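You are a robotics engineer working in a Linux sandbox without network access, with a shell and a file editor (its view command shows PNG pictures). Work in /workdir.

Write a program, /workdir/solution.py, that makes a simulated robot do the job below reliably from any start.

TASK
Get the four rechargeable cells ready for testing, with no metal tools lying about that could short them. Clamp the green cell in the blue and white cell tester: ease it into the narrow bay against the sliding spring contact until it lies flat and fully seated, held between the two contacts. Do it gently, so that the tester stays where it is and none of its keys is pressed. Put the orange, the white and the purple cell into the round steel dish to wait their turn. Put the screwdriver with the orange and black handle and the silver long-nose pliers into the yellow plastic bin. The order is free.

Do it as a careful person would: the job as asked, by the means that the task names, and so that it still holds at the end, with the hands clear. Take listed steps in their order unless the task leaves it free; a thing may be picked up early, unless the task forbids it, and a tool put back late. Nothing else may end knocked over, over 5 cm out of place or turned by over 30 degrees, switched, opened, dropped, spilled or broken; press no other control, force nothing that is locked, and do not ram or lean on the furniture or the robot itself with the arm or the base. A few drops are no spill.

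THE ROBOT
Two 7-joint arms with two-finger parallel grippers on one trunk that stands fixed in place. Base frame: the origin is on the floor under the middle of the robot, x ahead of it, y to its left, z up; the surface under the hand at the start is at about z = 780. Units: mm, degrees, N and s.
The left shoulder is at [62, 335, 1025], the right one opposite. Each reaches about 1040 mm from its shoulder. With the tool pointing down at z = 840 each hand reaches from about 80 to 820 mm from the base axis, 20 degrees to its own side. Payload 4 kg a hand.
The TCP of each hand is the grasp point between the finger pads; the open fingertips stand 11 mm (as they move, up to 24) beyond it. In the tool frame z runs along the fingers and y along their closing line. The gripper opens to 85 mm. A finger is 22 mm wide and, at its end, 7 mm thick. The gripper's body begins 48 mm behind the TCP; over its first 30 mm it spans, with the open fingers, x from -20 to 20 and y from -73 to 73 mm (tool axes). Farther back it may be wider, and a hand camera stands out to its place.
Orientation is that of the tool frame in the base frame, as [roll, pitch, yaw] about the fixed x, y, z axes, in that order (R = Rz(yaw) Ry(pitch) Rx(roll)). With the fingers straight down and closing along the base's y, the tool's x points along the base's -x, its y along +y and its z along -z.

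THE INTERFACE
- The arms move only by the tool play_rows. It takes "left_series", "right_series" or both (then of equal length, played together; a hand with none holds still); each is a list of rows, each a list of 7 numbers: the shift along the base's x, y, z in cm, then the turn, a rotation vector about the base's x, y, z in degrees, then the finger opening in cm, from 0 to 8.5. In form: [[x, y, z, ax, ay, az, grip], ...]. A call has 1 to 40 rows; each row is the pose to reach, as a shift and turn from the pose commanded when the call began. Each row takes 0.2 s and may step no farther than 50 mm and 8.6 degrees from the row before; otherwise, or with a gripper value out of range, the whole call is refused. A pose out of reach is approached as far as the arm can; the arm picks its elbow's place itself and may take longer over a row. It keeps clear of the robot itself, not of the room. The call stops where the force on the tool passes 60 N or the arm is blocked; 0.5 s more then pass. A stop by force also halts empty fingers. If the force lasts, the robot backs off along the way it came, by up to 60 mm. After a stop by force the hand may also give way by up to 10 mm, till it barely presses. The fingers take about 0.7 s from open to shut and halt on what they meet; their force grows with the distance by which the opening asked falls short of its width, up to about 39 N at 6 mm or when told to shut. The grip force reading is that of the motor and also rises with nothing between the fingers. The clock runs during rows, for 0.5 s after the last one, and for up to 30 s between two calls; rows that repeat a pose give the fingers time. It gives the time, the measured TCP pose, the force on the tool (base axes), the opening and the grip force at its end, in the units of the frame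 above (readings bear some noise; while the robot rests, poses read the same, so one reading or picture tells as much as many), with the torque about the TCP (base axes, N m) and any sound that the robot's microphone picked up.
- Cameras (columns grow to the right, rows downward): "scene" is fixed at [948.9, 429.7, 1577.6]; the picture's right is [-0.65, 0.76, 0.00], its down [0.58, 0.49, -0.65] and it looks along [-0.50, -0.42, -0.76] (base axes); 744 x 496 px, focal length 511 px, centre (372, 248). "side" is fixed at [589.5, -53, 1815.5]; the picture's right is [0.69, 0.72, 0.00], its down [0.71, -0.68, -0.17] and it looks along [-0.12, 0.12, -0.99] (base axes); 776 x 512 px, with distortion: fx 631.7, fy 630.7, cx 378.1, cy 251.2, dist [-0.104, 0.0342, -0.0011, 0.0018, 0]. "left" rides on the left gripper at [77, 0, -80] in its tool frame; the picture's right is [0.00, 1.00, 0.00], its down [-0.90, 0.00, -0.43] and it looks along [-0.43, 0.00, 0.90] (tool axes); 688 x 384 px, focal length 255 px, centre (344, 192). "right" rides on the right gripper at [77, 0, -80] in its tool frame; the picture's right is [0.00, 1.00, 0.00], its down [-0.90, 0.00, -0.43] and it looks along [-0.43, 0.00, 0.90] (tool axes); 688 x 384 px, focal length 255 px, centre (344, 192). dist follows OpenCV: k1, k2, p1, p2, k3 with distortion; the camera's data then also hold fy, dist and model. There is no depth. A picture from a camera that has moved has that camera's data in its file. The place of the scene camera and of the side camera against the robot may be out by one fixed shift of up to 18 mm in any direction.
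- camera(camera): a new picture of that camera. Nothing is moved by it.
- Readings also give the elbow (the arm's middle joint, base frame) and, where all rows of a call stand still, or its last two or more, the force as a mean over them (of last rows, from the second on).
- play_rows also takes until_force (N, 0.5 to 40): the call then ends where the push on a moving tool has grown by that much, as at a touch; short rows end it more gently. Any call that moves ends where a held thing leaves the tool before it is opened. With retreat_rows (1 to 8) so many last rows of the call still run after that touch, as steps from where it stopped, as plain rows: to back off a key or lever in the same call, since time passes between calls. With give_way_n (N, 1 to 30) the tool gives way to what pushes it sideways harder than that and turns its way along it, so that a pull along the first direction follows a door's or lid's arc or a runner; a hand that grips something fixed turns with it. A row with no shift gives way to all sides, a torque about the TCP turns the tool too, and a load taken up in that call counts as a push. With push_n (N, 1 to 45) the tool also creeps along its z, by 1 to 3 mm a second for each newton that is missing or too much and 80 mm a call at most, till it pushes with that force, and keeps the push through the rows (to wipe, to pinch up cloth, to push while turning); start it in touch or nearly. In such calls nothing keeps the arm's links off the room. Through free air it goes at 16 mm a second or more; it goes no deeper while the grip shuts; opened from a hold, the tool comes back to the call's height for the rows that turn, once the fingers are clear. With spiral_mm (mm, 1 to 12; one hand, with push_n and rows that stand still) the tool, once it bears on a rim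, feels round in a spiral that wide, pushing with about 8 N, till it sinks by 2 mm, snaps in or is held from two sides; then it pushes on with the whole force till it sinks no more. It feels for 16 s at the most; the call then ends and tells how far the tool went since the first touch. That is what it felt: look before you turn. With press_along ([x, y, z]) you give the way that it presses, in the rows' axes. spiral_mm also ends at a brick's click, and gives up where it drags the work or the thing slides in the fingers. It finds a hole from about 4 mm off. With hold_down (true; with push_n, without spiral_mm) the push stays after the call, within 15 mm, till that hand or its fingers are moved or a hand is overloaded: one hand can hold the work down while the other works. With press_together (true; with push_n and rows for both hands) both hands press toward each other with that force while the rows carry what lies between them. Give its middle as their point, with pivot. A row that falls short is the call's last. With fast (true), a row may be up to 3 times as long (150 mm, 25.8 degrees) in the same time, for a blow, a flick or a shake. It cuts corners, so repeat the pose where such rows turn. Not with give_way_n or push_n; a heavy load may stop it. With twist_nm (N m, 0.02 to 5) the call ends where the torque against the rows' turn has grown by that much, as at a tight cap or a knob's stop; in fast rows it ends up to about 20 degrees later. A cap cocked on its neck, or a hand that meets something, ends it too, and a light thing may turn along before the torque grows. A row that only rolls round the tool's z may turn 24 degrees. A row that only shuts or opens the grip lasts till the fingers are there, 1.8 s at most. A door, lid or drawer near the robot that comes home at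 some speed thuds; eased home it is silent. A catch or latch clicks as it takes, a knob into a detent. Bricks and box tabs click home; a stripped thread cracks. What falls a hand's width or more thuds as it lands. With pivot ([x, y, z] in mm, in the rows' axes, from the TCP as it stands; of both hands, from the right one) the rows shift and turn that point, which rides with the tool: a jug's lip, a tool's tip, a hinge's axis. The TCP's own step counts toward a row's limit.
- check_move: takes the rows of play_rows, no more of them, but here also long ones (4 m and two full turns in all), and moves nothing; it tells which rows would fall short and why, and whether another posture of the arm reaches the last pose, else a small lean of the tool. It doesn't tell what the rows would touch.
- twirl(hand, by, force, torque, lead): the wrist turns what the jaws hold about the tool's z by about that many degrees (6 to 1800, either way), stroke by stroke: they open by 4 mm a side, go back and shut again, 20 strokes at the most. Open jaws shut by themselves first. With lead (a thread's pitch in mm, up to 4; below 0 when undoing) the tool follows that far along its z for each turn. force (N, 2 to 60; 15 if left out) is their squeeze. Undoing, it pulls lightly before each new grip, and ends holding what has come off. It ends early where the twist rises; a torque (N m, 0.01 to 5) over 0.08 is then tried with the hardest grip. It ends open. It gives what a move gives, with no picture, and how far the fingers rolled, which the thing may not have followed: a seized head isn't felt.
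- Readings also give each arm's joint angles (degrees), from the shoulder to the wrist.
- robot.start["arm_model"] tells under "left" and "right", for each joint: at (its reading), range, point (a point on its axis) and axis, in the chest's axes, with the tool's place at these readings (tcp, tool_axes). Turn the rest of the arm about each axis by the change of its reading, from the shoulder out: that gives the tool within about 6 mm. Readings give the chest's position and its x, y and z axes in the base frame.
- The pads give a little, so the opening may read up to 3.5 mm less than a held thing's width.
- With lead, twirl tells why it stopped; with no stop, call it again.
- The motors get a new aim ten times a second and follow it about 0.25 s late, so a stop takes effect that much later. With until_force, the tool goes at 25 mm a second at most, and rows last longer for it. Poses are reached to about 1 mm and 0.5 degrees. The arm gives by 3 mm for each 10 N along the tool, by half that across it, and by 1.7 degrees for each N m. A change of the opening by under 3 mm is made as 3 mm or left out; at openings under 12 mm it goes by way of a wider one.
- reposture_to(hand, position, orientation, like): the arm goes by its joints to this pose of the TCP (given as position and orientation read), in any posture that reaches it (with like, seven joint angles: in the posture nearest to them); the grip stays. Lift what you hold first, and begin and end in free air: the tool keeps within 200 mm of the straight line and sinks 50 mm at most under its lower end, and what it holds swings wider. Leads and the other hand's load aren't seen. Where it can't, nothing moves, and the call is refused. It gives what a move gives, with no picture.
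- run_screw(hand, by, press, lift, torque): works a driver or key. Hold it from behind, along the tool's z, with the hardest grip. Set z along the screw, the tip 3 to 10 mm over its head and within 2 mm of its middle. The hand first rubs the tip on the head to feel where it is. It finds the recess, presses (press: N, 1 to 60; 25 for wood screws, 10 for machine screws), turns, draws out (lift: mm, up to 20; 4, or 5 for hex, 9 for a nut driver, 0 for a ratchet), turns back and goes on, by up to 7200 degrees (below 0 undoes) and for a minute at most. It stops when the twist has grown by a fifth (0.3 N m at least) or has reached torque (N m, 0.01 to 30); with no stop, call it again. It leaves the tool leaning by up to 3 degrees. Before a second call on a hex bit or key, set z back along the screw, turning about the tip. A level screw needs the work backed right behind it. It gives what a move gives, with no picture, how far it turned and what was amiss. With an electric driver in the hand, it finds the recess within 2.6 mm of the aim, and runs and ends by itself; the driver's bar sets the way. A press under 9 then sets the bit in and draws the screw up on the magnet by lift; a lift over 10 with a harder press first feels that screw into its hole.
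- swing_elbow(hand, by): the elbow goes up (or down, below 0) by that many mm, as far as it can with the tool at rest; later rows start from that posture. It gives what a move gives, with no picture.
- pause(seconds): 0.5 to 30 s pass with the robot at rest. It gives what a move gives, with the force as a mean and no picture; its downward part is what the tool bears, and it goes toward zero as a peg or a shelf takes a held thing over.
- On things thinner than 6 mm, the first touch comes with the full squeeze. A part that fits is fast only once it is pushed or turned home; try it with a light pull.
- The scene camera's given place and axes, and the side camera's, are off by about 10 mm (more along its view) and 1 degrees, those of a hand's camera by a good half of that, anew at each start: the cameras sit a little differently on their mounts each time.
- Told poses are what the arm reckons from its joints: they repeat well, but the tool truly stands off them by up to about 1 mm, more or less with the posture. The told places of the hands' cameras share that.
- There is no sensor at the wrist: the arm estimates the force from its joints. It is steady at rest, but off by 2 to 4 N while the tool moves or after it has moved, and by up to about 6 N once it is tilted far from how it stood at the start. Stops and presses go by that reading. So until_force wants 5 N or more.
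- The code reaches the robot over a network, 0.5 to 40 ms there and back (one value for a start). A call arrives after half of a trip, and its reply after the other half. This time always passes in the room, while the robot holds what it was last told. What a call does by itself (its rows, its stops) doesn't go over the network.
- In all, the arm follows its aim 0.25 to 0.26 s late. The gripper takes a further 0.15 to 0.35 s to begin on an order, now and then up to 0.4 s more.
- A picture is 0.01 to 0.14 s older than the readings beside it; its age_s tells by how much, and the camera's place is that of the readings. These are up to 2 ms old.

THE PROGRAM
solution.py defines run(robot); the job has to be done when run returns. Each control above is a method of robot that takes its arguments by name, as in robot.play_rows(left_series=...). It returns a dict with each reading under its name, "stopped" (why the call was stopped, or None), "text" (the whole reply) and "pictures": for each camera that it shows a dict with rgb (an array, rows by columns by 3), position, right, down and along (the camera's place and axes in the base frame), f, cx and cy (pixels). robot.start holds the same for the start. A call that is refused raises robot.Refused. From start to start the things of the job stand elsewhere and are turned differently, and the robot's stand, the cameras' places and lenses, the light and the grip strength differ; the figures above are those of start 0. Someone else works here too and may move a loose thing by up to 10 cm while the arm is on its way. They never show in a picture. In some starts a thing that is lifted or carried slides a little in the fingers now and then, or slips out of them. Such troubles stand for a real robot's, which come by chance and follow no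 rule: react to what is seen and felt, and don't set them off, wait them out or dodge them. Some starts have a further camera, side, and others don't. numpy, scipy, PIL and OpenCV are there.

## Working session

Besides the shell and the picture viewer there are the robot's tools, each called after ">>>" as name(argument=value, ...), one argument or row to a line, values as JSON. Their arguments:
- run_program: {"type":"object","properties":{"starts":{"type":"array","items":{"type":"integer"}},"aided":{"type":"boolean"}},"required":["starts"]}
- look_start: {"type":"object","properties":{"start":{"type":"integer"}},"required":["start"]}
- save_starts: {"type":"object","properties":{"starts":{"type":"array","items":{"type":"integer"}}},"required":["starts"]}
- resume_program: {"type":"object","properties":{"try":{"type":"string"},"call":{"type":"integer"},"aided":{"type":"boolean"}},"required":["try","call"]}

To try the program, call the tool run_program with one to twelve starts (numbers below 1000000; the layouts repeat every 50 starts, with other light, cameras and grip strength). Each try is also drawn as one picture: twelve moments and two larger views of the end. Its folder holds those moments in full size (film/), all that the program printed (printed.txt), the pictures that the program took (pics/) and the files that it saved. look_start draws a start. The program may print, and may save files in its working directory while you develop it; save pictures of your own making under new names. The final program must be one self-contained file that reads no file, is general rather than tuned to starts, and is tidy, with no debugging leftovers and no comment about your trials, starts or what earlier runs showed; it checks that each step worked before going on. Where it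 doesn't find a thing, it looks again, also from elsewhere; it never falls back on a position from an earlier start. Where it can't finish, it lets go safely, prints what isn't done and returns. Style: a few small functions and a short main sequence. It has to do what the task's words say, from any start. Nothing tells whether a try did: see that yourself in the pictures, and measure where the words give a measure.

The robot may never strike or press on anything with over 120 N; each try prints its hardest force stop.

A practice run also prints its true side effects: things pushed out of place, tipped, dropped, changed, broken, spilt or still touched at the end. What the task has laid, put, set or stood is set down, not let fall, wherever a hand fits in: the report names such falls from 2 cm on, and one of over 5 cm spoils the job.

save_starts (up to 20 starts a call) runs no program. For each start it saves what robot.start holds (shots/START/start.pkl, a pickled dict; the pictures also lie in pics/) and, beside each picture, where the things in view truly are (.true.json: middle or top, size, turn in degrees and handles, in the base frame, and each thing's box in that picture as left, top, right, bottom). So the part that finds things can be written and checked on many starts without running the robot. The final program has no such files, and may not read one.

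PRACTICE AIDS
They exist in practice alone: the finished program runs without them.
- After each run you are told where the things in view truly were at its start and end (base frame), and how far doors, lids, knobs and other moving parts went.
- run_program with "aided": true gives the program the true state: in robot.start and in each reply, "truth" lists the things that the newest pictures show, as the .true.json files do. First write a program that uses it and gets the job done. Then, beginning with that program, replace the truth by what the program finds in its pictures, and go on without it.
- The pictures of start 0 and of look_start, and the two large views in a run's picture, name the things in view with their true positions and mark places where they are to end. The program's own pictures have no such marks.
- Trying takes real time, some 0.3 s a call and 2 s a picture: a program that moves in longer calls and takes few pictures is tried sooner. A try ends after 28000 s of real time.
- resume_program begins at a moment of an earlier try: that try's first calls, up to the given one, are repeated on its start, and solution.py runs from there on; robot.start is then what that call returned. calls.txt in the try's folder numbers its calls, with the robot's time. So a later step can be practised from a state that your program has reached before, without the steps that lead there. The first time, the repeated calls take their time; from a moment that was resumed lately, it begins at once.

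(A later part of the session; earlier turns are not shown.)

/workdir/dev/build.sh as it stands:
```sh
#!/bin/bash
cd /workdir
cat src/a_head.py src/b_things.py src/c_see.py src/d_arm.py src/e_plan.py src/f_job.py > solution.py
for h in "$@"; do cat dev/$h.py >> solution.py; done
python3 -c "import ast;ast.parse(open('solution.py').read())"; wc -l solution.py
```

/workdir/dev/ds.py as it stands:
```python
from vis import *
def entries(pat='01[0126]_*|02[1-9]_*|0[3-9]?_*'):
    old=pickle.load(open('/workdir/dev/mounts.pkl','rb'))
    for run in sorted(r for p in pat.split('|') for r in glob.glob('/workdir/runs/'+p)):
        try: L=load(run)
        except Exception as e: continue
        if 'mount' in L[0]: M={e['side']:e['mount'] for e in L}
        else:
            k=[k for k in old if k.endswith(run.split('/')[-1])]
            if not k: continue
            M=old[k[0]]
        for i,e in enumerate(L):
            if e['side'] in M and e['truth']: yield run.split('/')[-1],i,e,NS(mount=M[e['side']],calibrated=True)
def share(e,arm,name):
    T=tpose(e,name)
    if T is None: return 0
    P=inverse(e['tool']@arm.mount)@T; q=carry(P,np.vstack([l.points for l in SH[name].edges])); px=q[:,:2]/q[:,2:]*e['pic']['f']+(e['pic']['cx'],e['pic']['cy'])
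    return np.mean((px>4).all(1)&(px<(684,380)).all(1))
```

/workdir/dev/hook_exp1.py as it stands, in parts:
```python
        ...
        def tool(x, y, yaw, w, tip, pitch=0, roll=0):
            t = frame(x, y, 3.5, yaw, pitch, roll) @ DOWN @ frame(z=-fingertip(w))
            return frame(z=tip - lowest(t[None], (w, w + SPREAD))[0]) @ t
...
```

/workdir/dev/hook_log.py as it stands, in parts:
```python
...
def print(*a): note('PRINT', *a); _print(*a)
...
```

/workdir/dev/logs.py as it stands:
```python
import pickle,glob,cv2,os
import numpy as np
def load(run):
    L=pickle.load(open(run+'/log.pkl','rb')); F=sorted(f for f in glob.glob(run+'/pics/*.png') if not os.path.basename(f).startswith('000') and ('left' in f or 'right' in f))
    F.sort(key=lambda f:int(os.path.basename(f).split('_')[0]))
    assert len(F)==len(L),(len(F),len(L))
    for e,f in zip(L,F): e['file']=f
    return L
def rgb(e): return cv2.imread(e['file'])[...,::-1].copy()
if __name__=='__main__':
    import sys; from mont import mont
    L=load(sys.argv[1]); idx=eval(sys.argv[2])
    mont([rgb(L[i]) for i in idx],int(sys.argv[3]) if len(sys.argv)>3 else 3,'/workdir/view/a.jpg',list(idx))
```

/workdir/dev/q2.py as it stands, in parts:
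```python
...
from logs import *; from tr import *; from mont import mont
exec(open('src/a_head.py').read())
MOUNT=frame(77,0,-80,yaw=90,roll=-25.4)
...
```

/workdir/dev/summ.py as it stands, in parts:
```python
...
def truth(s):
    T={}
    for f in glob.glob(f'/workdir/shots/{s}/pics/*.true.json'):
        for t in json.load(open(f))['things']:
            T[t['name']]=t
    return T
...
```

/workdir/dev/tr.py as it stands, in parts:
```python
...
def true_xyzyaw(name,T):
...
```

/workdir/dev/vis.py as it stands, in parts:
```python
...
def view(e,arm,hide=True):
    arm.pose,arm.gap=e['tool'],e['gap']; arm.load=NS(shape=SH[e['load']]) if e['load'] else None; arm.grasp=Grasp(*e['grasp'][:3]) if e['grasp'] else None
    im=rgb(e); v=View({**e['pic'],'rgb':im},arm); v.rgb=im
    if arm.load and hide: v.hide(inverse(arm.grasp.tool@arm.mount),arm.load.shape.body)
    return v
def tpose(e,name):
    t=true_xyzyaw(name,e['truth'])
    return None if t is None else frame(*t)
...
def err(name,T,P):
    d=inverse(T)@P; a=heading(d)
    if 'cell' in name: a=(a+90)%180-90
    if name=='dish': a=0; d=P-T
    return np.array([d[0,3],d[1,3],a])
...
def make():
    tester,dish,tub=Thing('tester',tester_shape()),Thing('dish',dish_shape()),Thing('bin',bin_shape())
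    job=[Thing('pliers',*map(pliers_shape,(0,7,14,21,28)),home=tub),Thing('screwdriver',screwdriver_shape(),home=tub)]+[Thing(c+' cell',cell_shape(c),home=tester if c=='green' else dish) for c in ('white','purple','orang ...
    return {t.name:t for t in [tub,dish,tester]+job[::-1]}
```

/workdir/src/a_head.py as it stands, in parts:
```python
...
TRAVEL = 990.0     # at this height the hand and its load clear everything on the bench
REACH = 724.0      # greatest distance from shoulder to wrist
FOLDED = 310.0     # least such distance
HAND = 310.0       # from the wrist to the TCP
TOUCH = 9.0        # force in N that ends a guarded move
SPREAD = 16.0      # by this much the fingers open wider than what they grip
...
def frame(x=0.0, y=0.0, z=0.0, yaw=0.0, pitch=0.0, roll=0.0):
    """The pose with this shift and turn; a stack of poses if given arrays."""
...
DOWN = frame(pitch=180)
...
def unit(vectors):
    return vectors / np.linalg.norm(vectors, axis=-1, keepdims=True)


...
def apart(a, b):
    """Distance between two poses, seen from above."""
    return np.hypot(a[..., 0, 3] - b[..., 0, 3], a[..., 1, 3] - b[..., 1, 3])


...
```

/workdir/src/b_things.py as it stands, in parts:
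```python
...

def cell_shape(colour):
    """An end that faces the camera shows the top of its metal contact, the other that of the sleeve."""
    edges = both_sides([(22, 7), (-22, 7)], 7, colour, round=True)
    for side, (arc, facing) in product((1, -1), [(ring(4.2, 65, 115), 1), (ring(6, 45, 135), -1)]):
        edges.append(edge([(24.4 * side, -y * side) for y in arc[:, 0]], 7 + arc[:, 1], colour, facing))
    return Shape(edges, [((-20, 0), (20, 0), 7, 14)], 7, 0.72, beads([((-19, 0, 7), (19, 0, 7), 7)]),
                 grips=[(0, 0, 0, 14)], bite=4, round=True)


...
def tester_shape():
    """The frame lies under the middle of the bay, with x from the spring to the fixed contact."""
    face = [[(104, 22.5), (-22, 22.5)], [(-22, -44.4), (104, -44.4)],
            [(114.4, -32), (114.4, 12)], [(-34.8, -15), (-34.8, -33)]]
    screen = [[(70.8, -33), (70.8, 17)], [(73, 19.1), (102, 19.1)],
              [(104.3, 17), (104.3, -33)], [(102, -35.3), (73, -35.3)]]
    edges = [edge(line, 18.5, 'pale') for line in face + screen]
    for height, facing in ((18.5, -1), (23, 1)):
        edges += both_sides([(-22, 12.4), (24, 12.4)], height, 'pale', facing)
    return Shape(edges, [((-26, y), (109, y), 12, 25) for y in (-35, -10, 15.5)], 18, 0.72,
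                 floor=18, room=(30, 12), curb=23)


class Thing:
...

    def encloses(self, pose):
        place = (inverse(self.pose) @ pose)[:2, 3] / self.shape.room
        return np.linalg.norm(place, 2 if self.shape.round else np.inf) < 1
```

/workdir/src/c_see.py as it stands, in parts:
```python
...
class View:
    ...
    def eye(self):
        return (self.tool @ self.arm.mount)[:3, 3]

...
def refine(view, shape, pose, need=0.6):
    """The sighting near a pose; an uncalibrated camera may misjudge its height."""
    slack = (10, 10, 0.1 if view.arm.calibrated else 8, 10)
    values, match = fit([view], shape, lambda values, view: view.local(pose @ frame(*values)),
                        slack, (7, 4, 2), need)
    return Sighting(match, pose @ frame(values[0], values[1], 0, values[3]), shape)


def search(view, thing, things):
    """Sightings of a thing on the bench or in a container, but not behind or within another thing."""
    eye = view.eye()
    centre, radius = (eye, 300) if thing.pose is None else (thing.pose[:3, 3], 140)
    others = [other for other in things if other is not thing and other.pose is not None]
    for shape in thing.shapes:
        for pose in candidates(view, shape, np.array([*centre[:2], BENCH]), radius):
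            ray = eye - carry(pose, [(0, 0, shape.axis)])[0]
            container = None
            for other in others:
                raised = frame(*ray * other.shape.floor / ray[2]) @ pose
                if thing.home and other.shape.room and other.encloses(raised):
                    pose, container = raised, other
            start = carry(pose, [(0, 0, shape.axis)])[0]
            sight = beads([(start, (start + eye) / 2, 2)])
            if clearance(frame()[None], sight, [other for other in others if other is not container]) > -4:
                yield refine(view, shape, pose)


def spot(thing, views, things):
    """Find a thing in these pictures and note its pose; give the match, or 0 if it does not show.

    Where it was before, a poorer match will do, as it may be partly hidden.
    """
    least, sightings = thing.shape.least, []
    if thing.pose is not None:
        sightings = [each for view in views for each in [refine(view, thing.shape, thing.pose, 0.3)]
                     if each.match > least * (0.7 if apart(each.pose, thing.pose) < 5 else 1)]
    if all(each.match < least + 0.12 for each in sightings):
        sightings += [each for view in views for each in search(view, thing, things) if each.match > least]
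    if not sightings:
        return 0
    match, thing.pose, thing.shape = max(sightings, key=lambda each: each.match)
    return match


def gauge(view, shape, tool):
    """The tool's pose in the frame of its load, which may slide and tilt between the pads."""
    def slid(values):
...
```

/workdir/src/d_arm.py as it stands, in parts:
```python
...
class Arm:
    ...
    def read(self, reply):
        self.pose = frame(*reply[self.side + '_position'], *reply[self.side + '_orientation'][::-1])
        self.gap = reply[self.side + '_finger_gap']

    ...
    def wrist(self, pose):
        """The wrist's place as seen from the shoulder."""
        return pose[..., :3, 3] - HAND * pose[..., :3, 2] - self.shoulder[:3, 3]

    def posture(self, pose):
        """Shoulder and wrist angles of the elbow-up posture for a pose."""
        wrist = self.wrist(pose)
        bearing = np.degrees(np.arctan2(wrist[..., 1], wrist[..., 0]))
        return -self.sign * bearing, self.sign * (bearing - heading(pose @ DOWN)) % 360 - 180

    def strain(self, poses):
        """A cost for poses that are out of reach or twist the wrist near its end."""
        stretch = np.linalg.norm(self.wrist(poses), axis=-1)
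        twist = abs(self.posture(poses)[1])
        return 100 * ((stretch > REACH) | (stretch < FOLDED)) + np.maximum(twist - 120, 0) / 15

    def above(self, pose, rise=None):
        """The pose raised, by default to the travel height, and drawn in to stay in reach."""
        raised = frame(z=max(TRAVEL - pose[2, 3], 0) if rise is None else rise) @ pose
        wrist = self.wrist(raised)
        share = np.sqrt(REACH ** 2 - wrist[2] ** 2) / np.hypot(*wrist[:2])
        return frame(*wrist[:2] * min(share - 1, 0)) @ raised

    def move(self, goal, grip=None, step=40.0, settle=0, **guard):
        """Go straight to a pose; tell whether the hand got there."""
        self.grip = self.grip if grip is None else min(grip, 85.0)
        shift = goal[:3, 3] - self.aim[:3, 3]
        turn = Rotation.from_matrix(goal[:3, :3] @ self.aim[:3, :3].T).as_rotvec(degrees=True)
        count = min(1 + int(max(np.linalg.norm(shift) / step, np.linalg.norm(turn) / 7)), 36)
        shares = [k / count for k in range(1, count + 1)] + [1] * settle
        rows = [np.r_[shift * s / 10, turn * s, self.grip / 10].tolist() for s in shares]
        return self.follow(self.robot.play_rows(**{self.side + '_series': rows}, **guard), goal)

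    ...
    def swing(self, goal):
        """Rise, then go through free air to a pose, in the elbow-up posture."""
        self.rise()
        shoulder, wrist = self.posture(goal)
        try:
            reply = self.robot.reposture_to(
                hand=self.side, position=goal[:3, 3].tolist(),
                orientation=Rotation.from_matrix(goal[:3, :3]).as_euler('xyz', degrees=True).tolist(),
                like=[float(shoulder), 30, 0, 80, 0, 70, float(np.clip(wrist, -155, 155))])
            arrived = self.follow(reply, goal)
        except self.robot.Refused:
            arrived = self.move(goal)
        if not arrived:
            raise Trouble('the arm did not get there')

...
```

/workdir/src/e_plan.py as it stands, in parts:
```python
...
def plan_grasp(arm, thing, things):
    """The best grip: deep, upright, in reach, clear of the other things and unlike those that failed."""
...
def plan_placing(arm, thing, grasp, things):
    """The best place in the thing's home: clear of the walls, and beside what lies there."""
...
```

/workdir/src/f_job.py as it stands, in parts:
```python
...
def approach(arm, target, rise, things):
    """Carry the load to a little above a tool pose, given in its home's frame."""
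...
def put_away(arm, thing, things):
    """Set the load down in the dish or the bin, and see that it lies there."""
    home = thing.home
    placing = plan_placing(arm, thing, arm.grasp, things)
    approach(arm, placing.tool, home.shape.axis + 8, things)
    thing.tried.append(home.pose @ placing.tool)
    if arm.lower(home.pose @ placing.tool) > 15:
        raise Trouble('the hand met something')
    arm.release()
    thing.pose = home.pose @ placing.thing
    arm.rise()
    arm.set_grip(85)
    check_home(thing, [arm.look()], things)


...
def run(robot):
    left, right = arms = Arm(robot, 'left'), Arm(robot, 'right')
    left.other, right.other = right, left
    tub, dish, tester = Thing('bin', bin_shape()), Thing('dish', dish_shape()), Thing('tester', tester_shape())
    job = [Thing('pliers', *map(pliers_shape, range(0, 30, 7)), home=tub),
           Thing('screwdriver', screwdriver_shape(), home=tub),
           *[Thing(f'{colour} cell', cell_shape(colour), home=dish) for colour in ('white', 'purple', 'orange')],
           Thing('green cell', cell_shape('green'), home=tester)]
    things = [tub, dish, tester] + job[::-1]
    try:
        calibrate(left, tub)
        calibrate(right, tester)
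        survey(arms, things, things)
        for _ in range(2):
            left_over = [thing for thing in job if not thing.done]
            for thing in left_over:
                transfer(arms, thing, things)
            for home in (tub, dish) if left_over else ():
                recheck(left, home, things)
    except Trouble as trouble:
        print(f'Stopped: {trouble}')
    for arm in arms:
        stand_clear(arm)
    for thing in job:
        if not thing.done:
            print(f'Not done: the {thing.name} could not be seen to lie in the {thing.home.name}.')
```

View /workdir/view/a.jpg

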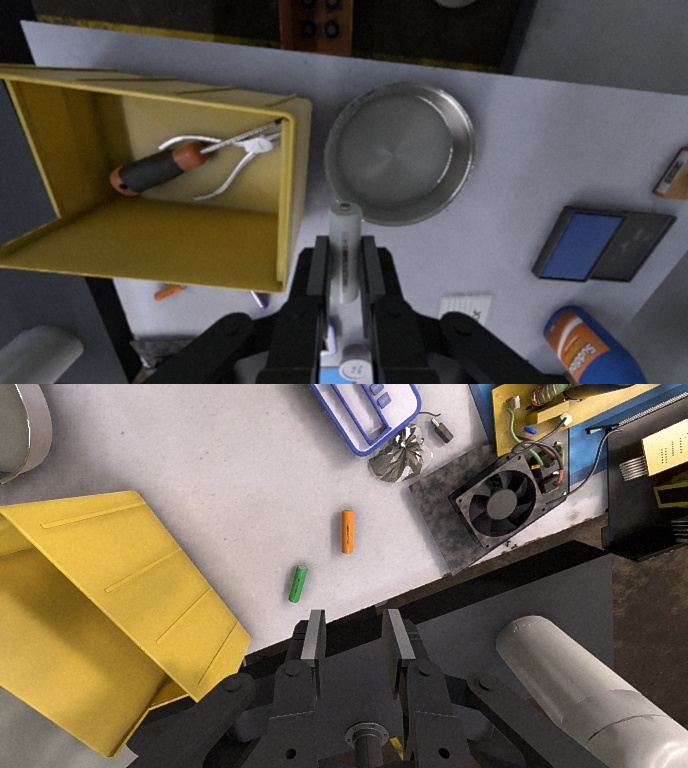

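```bash
cd /workdir; cp -r src /tmp/src_023; python3 - <<'E'
import re
p='src/c_see.py'; s=open(p).read()
s=s.replace("""                if thing.home and other.shape.room and other.encloses(raised):
""","""                if other.can_hold(thing) and other.encloses(raised):
""")
s=s.replace("""    Where it was before, a poorer match will do, as it may be partly hidden.
    \"\"\"
    least, sightings = thing.shape.least, []
    if thing.pose is not None:
        sightings = [each for view in views for each in [refine(view, thing.shape, thing.pose, 0.3)]
                     if each.match > least * (0.7 if apart(each.pose, thing.pose) < 5 else 1)]
    if all(each.match < least + 0.12 for each in sightings):
        sightings += [each for view in views for each in search(view, thing, things) if each.match > least]
    if not sightings:
        return 0
    match, thing.pose, thing.shape = max(sightings, key=lambda each: each.match)
    return match
""","""    Where it was before, a poorer match will do, as it may be partly hidden.
    \"\"\"
    def stayed(sighting):
        return thing.pose is not None and apart(sighting.pose, thing.pose) < 5

    least, sightings = thing.shape.least, []
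    if thing.pose is not None:
        sightings = [each for view in views for each in [refine(view, thing.shape, thing.pose, 0.3)]
                     if each.match > least * (0.7 if stayed(each) else 1)]
    if all(each.match < least + 0.12 for each in sightings):
        sightings += [each for view in views for each in search(view, thing, things) if each.match > least]
    if not sightings:
        return 0
    match, thing.pose, thing.shape = max(sightings, key=lambda each: each.match + 0.12 * stayed(each))
    return match
""")
open(p,'w').write(s)
p='src/b_things.py'; s=open(p).read()
s=s.replace("""    def encloses(self, pose):
""","""    def can_hold(self, thing):
        return thing.home is self if self.clamps else bool(self.shape.room and thing.home)

    def encloses(self, pose):
""")
open(p,'w').write(s)
E
cat > dev/replay.py <<'E'
import sys
from ds import *
from multiprocessing import Pool
def work(a):
    run,i,e,arm=a
    T=make(); things=list(T.values())
    for n,t in T.items(): t.pose=e['known'].get(n)
    v=view(e,arm); out=[]
    tgt=e['job'] if 'pick_up' in e['tag'] else T[e['job']].home.name
    if T[tgt].pose is None: return out
    for t in [t for t in things if t.pose is not None and t.name!=e['load'] and apart(t.pose,T[tgt].pose)<220]:
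        P=tpose(e,t.name); old=t.pose
        if t.name=='pliers' and P is not None: t.shape=max(t.shapes,key=lambda s:refine(v,s,old,0.3).match)
        m=spot(t,[v],things)
        if m:
            j=apart(old,t.pose); d=err(t.name,P,t.pose) if P is not None else None
            bad=(d is not None and (np.hypot(*d[:2])>7 or abs(d[2])>8)) or (d is None and j>8)
            if bad: out.append(f"{run} {i} {e['tag'][-30:]} tgt={tgt} {t.name} m={m:.2f} jump={j:.0f} err={None if d is None else np.round(d,0)} z={t.pose[2,3]:.0f}")
        elif t.name==tgt: out.append(f"{run} {i} LOST {t.name} truth={P is not None and round(float(apart(P,old)))}")
    return out
if __name__=='__main__':
    jobs=[a for a in entries(sys.argv[1]) if 'confirm' in a[2]['tag'] and 'known' in a[2]]
    print(len(jobs))
    with Pool(2) as p:
        for o in p.imap(work,jobs,4):
            for l in o: print(l,flush=True)
E
cd dev; time OMP_NUM_THREADS=1 timeout 570 python3 replay.py '021_*|023_*'
```

```text
416
021_start19 22 transfer/pick_up/confirm/look tgt=screwdriver pliers m=0.76 jump=8 err=[-9. -0. -1.] z=784
021_start19 26 put_away/approach/confirm/look tgt=bin pliers m=0.70 jump=2 err=[-3. -1.  9.] z=784
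021_start19 37 put_away/approach/confirm/look tgt=dish white cell m=0.59 jump=5 err=[ 0. -4.  9.] z=794
021_start24 21 LOST pliers truth=424
021_start25 44 put_away/approach/confirm/look tgt=dish white cell m=0.63 jump=1 err=[ 1. -3. 15.] z=794
021_start26 23 transfer/pick_up/confirm/look tgt=screwdriver pliers m=0.81 jump=8 err=[-9. -1.  0.] z=784
023_start30 26 put_away/approach/confirm/look tgt=bin pliers m=0.56 jump=2 err=[ 1. -0. -9.] z=784
023_start31 39 ring_home/pick_up/confirm/look tgt=orange cell white cell m=0.80 jump=128 err=[117.  51.   4.] z=780
023_start31 40 ring_home/pick_up/confirm/look tgt=orange cell white cell m=0.54 jump=2 err=[123.  47.   5.] z=798
023_start31 50 seat/approach/confirm/look tgt=tester white cell m=0.72 jump=2 err=[125.  49.   4.] z=798
023_start31 51 seat/approach/confirm/look tgt=tester white cell m=0.63 jump=2 err=[113.  48.   5.] z=798
023_start31 52 seat/approach/confirm/look tgt=tester white cell m=0.74 jump=1 err=[112.  48.   5.] z=798
023_start33 19 LOST pliers truth=428
real	2m56.047s
user	5m34.138s
sys	0m7.557s
```

```bash
cd /workdir; python3 - <<'E'
p='src/b_things.py'; s=open(p).read()
s=s.replace("for y in (-35, -10, 15.5)], 18","for y in np.linspace(-35, 15.5, 5)], 18")
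s=s.replace('''def cell_shape(colour):''','''def cell_shape(colour, grips=(0,)):''')
s=s.replace("grips=[(0, 0, 0, 14)], bite=4","grips=[(x, 0, 0, 14) for x in grips], bite=4")
open(p,'w').write(s)

p='src/a_head.py'; s=open(p).read()
s=s.replace("""REACH = 724.0      # greatest distance from shoulder to wrist
FOLDED = 310.0     # least such distance
HAND = 310.0       # from the wrist to the TCP
""","""UPPER_ARM, FOREARM, HAND = 420.8, 314.4, 310.0
REACH = 724.0      # greatest distance from shoulder to wrist
FOLDED = 310.0     # least such distance
""")
open(p,'w').write(s)

p='src/d_arm.py'; s=open(p).read()
a=s.index("    def posture(self, pose):"); b=s.index("    def move(self, goal")
s=s[:a]+'''    def posture(self, pose):
        """The shoulder's turn and the wrist's bend and twist in the elbow-up posture for a pose."""
        x, y, z = np.moveaxis(self.wrist(pose), -1, 0)
        stretch, bearing = np.sqrt(x ** 2 + y ** 2 + z ** 2), np.arctan2(y, x)
        sag = np.clip((FOREARM ** 2 + stretch ** 2 - UPPER_ARM ** 2) / (2 * FOREARM * stretch), -1, 1)
        slope = np.arcsin(z / stretch) - np.arccos(sag)
        forearm = np.cos(slope) * np.cos(bearing), np.cos(slope) * np.sin(bearing), np.sin(slope)
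        x, y, z = np.einsum('i...,...ij->j...', forearm, pose[..., :3, :3])
        return np.degrees([-self.sign * bearing, np.arccos(z), -self.sign * np.arctan2(y, x)])

    def reaches(self, poses):
        stretch = np.linalg.norm(self.wrist(poses), axis=-1)
        return (FOLDED < stretch) & (stretch < REACH) & (self.posture(poses)[1] < 110)

    def strain(self, poses):
        """A cost for poses that twist the wrist near its end, or cannot be reached straight from above."""
        twist = abs(self.posture(poses)[2])
        fits = self.reaches(poses) & (twist < 160) & (self.posture(frame(z=50) @ poses)[1] < 110)
        return 100 * ~fits + np.maximum(twist - 120, 0) / 15

    def above(self, pose, rise=None):
        """The pose raised, by default to the travel height, and drawn in to stay in reach."""
        raised = frame(z=max(TRAVEL - pose[2, 3], 0) if rise is None else rise) @ pose
        options = frame(*-np.outer(unit(self.wrist(raised)[:2]), range(200))) @ raised
        return options[self.reaches(options).argmax()]

'''+s[b:]
s=s.replace("""        shoulder, wrist = self.posture(goal)
""","""        shoulder, bend, twist = self.posture(goal).tolist()
""").replace("like=[float(shoulder), 30, 0, 80, 0, 70, float(np.clip(wrist, -155, 155))])","like=[shoulder, 30, 0, 80, 0, bend, min(max(twist, -155), 155)])")
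open(p,'w').write(s)

p='src/f_job.py'; s=open(p).read()
s=s.replace("""    approach(arm, placing.tool, home.shape.axis + 8, things)
    thing.tried.append(home.pose @ placing.tool)
""","""    thing.tried.append(home.pose @ placing.tool)
    approach(arm, placing.tool, home.shape.axis + 8, things)
""")
s=s.replace("""           *[Thing(f'{colour} cell', cell_shape(colour), home=dish) for colour in ('white', 'purple', 'orange')],
""","""           *[Thing(f'{colour} cell', cell_shape(colour, grips=(0, -12, 12)), home=dish)
             for colour in ('white', 'purple', 'orange')],
""")
open(p,'w').write(s)
E
cat > /tmp/k.py <<'E'
import pickle,glob,numpy as np
exec(''.join(open(f'/workdir/src/{f}.py').read() for f in ('a_head','b_things','c_see','d_arm','e_plan')))
from types import SimpleNamespace as NS
s=pickle.load(open(sorted(glob.glob('/workdir/shots/*/start.pkl'))[0],'rb'))
rng=np.random.default_rng(0)
for side in ('left','right'):
    arm=Arm(NS(start=s),side); m=s['arm_model'][side]
    def fk(q):
        T=np.eye(4)
        for qi,at,p,ax in zip(q,m['at'],m['point'],m['axis']):
            R=np.eye(4); R[:3,:3]=Rotation.from_rotvec(np.radians(qi-at)*np.array(ax)/np.linalg.norm(ax)).as_matrix(); R[:3,3]=np.array(p)-R[:3,:3]@p
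            T=T@R
        E=np.eye(4); E[:3,:3]=np.array(m['tool_axes']).T; E[:3,3]=m['tcp']
        return frame(*s['chest position'])@T@E
    D=[]
    for _ in range(300):
        q=[rng.uniform(-60,60),rng.uniform(0,60),0,rng.uniform(22,110),rng.uniform(-25,25),rng.uniform(40,115),rng.uniform(-170,170)]
        P=fk(q); D.append([*(arm.posture(P)-np.array(q)[[0,5,6]]+180)%360-180, q[3], np.linalg.norm(arm.wrist(P))])
    D=np.array(D); print(side,np.round(D[:,:3].mean(0),1),np.round(D[:,:3].std(0),1),np.round(abs(D[:,:3]).max(0),1)); print(np.round(D[D[:,3]<28][:8],1))
E
python3 /tmp/k.py
```

```text
left [ 0.7 -0.1 -0.7] [0.3 0.4 0.3] [2.1 1.6 1.6]
[[ 1.100e+00 -3.000e-01 -7.000e-01  2.560e+01  7.171e+02]
 [ 7.000e-01 -8.000e-01 -3.000e-01  2.450e+01  7.165e+02]
 [ 5.000e-01  1.300e+00 -1.000e-01  2.330e+01  7.231e+02]
 [ 5.000e-01 -8.000e-01 -8.000e-01  2.580e+01  7.142e+02]
 [ 6.000e-01 -7.000e-01 -9.000e-01  2.750e+01  7.114e+02]
 [ 6.000e-01  1.000e-01 -7.000e-01  2.770e+01  7.140e+02]
 [ 7.000e-01  7.000e-01 -5.000e-01  2.550e+01  7.190e+02]
 [ 9.000e-01 -4.000e-01 -6.000e-01  2.560e+01  7.166e+02]]
right [ 0.7 -0.2 -0.6] [0.3 0.4 0.3] [2.4 1.9 1.4]
[[ 3.000e-01 -1.300e+00 -2.000e-01  2.360e+01  7.163e+02]
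 [ 3.000e-01 -1.300e+00 -6.000e-01  2.240e+01  7.178e+02]
 [ 1.100e+00 -5.000e-01 -9.000e-01  2.600e+01  7.151e+02]
 [ 2.400e+00  2.000e-01 -1.100e+00  2.730e+01  7.143e+02]
 [ 2.000e-01 -1.900e+00 -3.000e-01  2.320e+01  7.156e+02]
 [ 6.000e-01 -2.000e-01 -7.000e-01  2.600e+01  7.156e+02]
 [ 6.000e-01 -9.000e-01 -2.000e-01  2.200e+01  7.201e+02]
 [ 6.000e-01  3.000e-01 -7.000e-01  2.770e+01  7.156e+02]]
```

```bash
cd /workdir; ls shots | tr '\n' ' '; ls dev | tr '\n' ' '; cat > dev/plans.py <<'E'
import sys,json
from vis import *
exec(''.join(open(f'/workdir/src/{f}.py').read() for f in ('d_arm','e_plan')))
from multiprocessing import Pool
def work(n):
    s=pickle.load(open(f'/workdir/shots/{n}/start.pkl','rb')); truth={}
    for f in glob.glob(f'/workdir/shots/{n}/**/*.true.json',recursive=True):
        j=json.load(open(f)); truth.update({t['name']:t for t in (j if isinstance(j,list) else j.get('things',j.get('truth')))})
    T=make(); things=list(T.values())
    for c in ('white','purple','orange'): T[c+' cell'].shape=cell_shape(c,(0,-12,12))
    for k,t in T.items():
        p=true_xyzyaw(k,truth); t.pose=None if p is None else frame(*p)
    arms=[Arm(NS(start=s),side) for side in ('left','right')]; out=[f'{n:2d}']
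    for k in ('pliers','screwdriver','white cell','purple cell','orange cell','green cell'):
        t=T[k]
        if t.pose is None or t.home.pose is None: out.append(k[:3]+' ?'); continue
        o=[]
        for arm in arms:
            g=plan_grasp(arm,t,things)
            if t.home.clamps:
                if arm.side=='right': o.append((g.merit,g,None,arm))
            else:
                p=plan_placing(arm,t,g,things); o.append((g.merit+p.merit,g,p,arm))
        _,g,p,arm=max(o,key=lambda a:a[0]); e=Rotation.from_matrix((g.tool@DOWN)[:3,:3]).as_euler('xyz',degrees=True)
        out.append(f"{k[:3]} {arm.side[0]}{g.merit:5.1f}/{p.merit if p else 0:4.1f}({g.tool[0,3]:3.0f},{e[0]:3.0f},{e[1]:3.0f})")
        if p: t.pose=t.home.pose@p.thing
    return ' '.join(out)
if __name__=='__main__':
    with Pool(2) as p:
        for o in p.imap(work,sorted(int(os.path.basename(d)) for d in glob.glob('/workdir/shots/*'))): print(o,flush=True)
E
cd dev; time OMP_NUM_THREADS=1 python3 plans.py
```

```text
0 1 10 11 12 13 14 15 16 17 18 19 2 20 21 22 23 24 25 26 27 28 29 3 30 31 32 33 34 4 5 6 7 8 9 ba.py build.sh c1.py c2.py c3.py c4.py c5.py c6.py c7.py c8.py d1.py d2.py d3.py ds.py hook_exp1.py hook_exp2.py hook_exp3.py hook_exp4.py hook_log.py hook_truth.py lib0.py logs.py mont.py mounts.pkl p1.pkl p1.py p2.py p3.pkl p3.py p4.py p5.py p5_0.pkl p5_1.pkl p6.py q1.py q2.py rep.py replay.py s1.py seg.sh summ.py t1.py t2.py t3.py t4.py t5.py tr.py vis.py  0 pli l  3.2/12.0(-56, -5, -0) scr l -1.3/11.1( 10,-25, -0) whi r  8.0/12.7(  0, -0, -0) pur l  8.0/13.1(  0,  0, -0) ora l  8.0/13.1(  0,  0, -0) gre r  8.0/ 0.0(  0,  0, -0)
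 1 pli l  7.8/ 8.9( -3,  0, -0) scr l  5.9/ 6.8( 10,-15,  0) whi l  8.0/13.1(  0,  0, -0) pur l  8.0/13.1(  0,  0, -0) ora l  8.0/12.6( -0,  0, -0) gre r  7.3/ 0.0(  0, -7,  0)
 2 pli l  7.8/ 8.9( -3,  0, -0) scr l  7.8/ 6.4(  1,  0, -3) whi r  8.0/13.1(  0,  0, -0) pur l  8.0/13.1(  0,  0, -0) ora l  8.0/13.1(  0,  0, -0) gre r  7.3/ 0.0(  0, -7, -0)
 3 pli l  7.2/ 8.5( -1, -0,  5) scr r  8.0/ 7.2(  0, -0, -0) whi r  8.0/13.1( -0, -0, -0) pur l  8.0/13.1(  0,  0, -0) ora l  8.0/13.0(  0,  0, -0) gre r  8.0/ 0.0(  0, -0, -0)
 4 pli r  4.9/11.8(-57,  0, -0) scr r  8.0/10.5(  0,  0, -0) whi l  8.0/13.1(  0,  0, -0) pur l  8.0/13.1(  0,  0, -0) ora l  8.0/12.6(  0, -0, -0) gre r  8.0/ 0.0( -0,  0, -0)
 5 pli l  7.5/ 8.5( -4,  0,  3) scr l  8.0/ 7.2(  0,  0, -0) whi l  8.0/13.1(  0,  0, -0) pur r  8.0/13.1( -0, -0, -0) ora r  8.0/12.5(  0,  0, -0) gre r  7.8/ 0.0(  0, -0, -0)
 6 pli l  5.4/11.0( -8,  0,-12) scr l  8.0/ 6.4(  0,  0, -0) whi l  8.0/13.1(  0,  0, -0) pur l  8.0/13.1(  0,  0, -0) ora l  8.0/12.6(  0,  0, -0) gre r  7.2/ 0.0(  3, -0,  9)
 7 pli l  4.6/11.8(-58,  0,  3) scr l  8.0/ 9.0(  0,  0, -0) whi l  8.0/13.1(  0,  0, -0) pur l  8.0/13.1(  0,  0, -0) ora l  8.0/12.6( -0,  0, -0) gre r  7.8/ 0.0(  1,  0,  3)
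 8 pli l  4.3/12.1(-59, -0, -5) scr r  8.0/ 7.7(  0,  0, -0) whi r  8.0/13.1(  0,  0, -0) pur l  8.0/13.1(  0,  0, -0) ora l  7.4/12.9(-12,  0, -0) gre r  8.0/ 0.0(  0,  0, -0)
 9 pli l  7.8/ 8.9( -3,  0, -0) scr r  8.0/ 7.2(  0,  0, -0) whi l  8.0/13.1(  0,  0, -0) pur l  8.0/13.1(  0, -0, -0) ora l  8.0/12.6(  0,  0, -0) gre r  8.0/ 0.0( -0, -0, -0)
10 pli l  3.9/12.0(-59,  0,  7) scr r  8.0/ 8.6(  0,  0, -0) whi r  8.0/13.1(  0, -0, -0) pur l  8.0/13.1( -0,  0, -0) ora l  8.0/12.9(  0,  0, -0) gre r  8.0/ 0.0(  0, -0, -0)
11 pli l  7.2/ 8.7( -5,  0,  5) scr l  4.8/ 6.7(  0,-20, -0) whi r  8.0/13.1(  0,  0, -0) pur r  8.0/13.1(  0,  0, -0) ora l  8.0/12.4(  0, -0, -0) gre r  8.0/ 0.0(  0,  0, -0)
12 pli l  6.8/ 9.8( -6,  0, -7) scr r  8.0/ 6.3(  0,  0, -0) whi r  8.0/13.1(  0,  0, -0) pur l  8.0/13.1(  0,  0, -0) ora l  8.0/12.6(  0,  0, -0) gre r  7.6/ 0.0( -2,  0,  5)
13 pli l  1.8/ 7.5( -0,  0, -7) scr l  8.0/ 6.4(  0, -0, -0) whi r  8.0/12.2(  0,  0, -0) pur l  8.0/13.1(  0,  0, -0) ora l  8.0/13.1(  0,  0, -0) gre r  8.0/ 0.0(  0,  0, -0)
14 pli l  3.4/12.2(-60,  0,  9) scr r  8.0/ 8.5( -0,  0, -0) whi r  8.0/13.1(  0,  0, -0) pur l  8.0/13.1(  0,  0, -0) ora l  8.0/12.5( -0, -0, -0) gre r  8.0/ 0.0(  0, -0, -0)
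15 pli l  7.8/ 8.9( -3, -0, -0) scr r  8.0/ 7.2(  0,  0, -0) whi l  8.0/13.1( -0,  0, -0) pur l  8.0/13.1(  0,  0, -0) ora l  8.0/13.1( -0,  0, -0) gre r  8.0/ 0.0(  0,  0, -0)
16 pli l  7.8/ 9.1( -3,  0, -0) scr r  8.0/ 6.2(  0,  0, -0) whi l  8.0/13.1(  0,  0, -0) pur l  8.0/13.1(  0,  0, -0) ora l  8.0/13.1(  0,  0, -0) gre r  6.7/ 0.0(  5,  0, 15)
17 pli l  7.8/ 8.9( -3, -0, -0) scr r  8.0/ 7.2(  0,  0, -0) whi l  8.0/13.1(  0,  0, -0) pur l  8.0/13.1(  0,  0, -0) ora l  8.0/13.1(  0,  0, -0) gre r  8.0/ 0.0(  0,  0, -0)
18 pli l  7.5/ 9.1( -2, -0,  3) scr r  8.0/ 7.2(  0,  0, -0) whi r  8.0/13.1(  0,  0, -0) pur l  8.0/13.1(  0, -0, -0) ora r  8.0/12.6( -0,  0, -0) gre r  7.5/ 0.0( -0, -5, -0)
19 pli l  7.8/ 7.6( -3,  0, -0) scr r  8.0/ 7.2(  0,  0, -0) whi l  8.0/13.1(  0, -0, -0) pur l  8.0/13.1(  0,  0, -0) ora l  8.0/13.1(  0,  0, -0) gre r  8.0/ 0.0( -0, -0, -0)
20 pli r  4.9/11.8(-57,  0, -0) scr r  5.4/10.6(  0,-15,  0) whi l  8.0/13.1(  0,  0, -0) pur r  8.0/13.1( -0,  0, -0) ora l  8.0/12.4(  0,  0, -0) gre r  7.0/ 0.0( -4,  0,-12)
21 pli l  4.4/ 7.3(  3, -0, 15) scr r  8.0/ 6.9(  0,  0, -0) whi l  7.4/13.1( -2,  0,  7) pur l  8.0/13.1(  0,  0, -0) ora l  8.0/13.1(  0,  0, -0) gre r  4.6/ 0.0(  0,-12,  0)
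22 pli l  4.6/12.1(-58,  0,  3) scr r  7.5/10.4( 10,  0, -0) whi r  8.0/13.1(  0,  0, -0) pur l  8.0/13.1(  0,  0, -0) ora l  2.3/13.0(  0, 12,  0) gre r  8.0/ 0.0(  0,  0, -0)
23 pli l  4.7/11.8(-57,  0, -0) scr l  8.0/ 8.1(  0,  0, -0) whi l  7.8/13.1( -1,  0,  3) pur l  8.0/13.1(  0, -0, -0) ora l  8.0/12.8(  0,  0, -0) gre r  8.0/ 0.0(  0,  0, -0)
24 pli l  5.4/11.3( -8,  0, 12) scr l  8.0/ 6.2(  0,  0, -0) whi l  8.0/13.1(  0,  0, -0) pur l  8.0/13.1(  0,  0, -0) ora l  8.0/13.1(  0, -0, -0) gre r  8.0/ 0.0(  0,  0, -0)
25 pli l  7.8/ 8.9( -3, -0, -0) scr r  8.0/ 7.2(  0,  0, -0) whi r  8.0/13.1(  0,  0, -0) pur l  8.0/13.1( -0,  0, -0) ora l  8.0/13.1(  0,  0, -0) gre r  8.0/ 0.0(  0,  0, -0)
26 pli r  7.2/ 9.5( -1, -0,  5) scr r  7.1/ 8.8( 11,  0, -5) whi r  8.0/13.1(  0, -0, -0) pur l  8.0/13.1(  0,  0, -0) ora l  8.0/13.1(  0,  0, -0) gre r  8.0/ 0.0(  0,  0, -0)
27 pli l  7.8/ 8.9( -3, -0, -0) scr r  8.0/ 7.2( -0,  0, -0) whi l  8.0/13.1(  0,  0, -0) pur r  8.0/13.1( -0, -0, -0) ora l  8.0/12.6(  0,  0, -0) gre r  8.0/ 0.0(  0, -0, -0)
28 pli r -6.6/ 9.6(-66,  3, 25) scr l  8.0/ 8.5(  0,  0, -0) whi r  8.0/12.8(  0, -0, -0) pur l  8.0/13.1( -0,  0, -0) ora l  8.0/12.6(  0,  0, -0) gre r  8.0/ 0.0(  0, -0, -0)
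29 pli l  4.4/ 7.3(  3, -0, 15) scr l  8.0/ 6.9(  0, -0, -0) whi r  8.0/13.1(  0,  0, -0) pur l  8.0/13.1(  0,  0, -0) ora l  8.0/13.1(  0, -0, -0) gre r  8.0/ 0.0(  0,  0, -0)
30 pli l  3.9/12.0(-59,  0,  7) scr r  8.0/ 7.9(  0,  0, -0) whi r  8.0/13.1(  0,  0, -0) pur l  8.0/13.1( -0,  0, -0) ora l  8.0/12.5( -0, -0, -0) gre r  8.0/ 0.0(  0, -0, -0)
31 pli l  2.5/11.6(-61,  0, 12) scr r  8.0/ 8.5(  0,  0, -0) whi r  5.3/13.2(-19,  0,-20) pur l  8.0/13.1(  0,  0, -0) ora l  8.0/12.9(  0,  0, -0) gre r  8.0/ 0.0(  0, -0, -0)
32 pli l  7.8/ 8.9( -3, -0, -0) scr r  8.0/ 7.2(  0, -0, -0) whi l  8.0/13.1(  0,  0, -0) pur l  8.0/13.1( -0, -0, -0) ora l  8.0/12.6(  0,  0, -0) gre r  8.0/ 0.0(  0,  0, -0)
33 pli l  3.9/12.0(-59,  0,  7) scr l  8.0/ 9.1(  0, -0, -0) whi l  8.0/13.1( -0, -0, -0) pur l  8.0/13.1( -0,  0, -0) ora l  8.0/13.1(  0,  0, -0) gre r  7.5/ 0.0(  0, -5, -0)
34 pli l  4.9/11.8(-57,  0, -0) scr r  8.0/ 8.1(  0,  0, -0) whi l  8.0/13.1(  0,  0, -0) pur l  8.0/13.1(  0, -0, -0) ora l  8.0/13.1(  0,  0, -0) gre r  7.6/ 0.0( -2,  0,  5)
real	8m4.183s
user	15m0.923s
sys	0m32.877s
```

```bash
cd /workdir; dev/build.sh tr hook_log
```

```text
1062 solution.py
```

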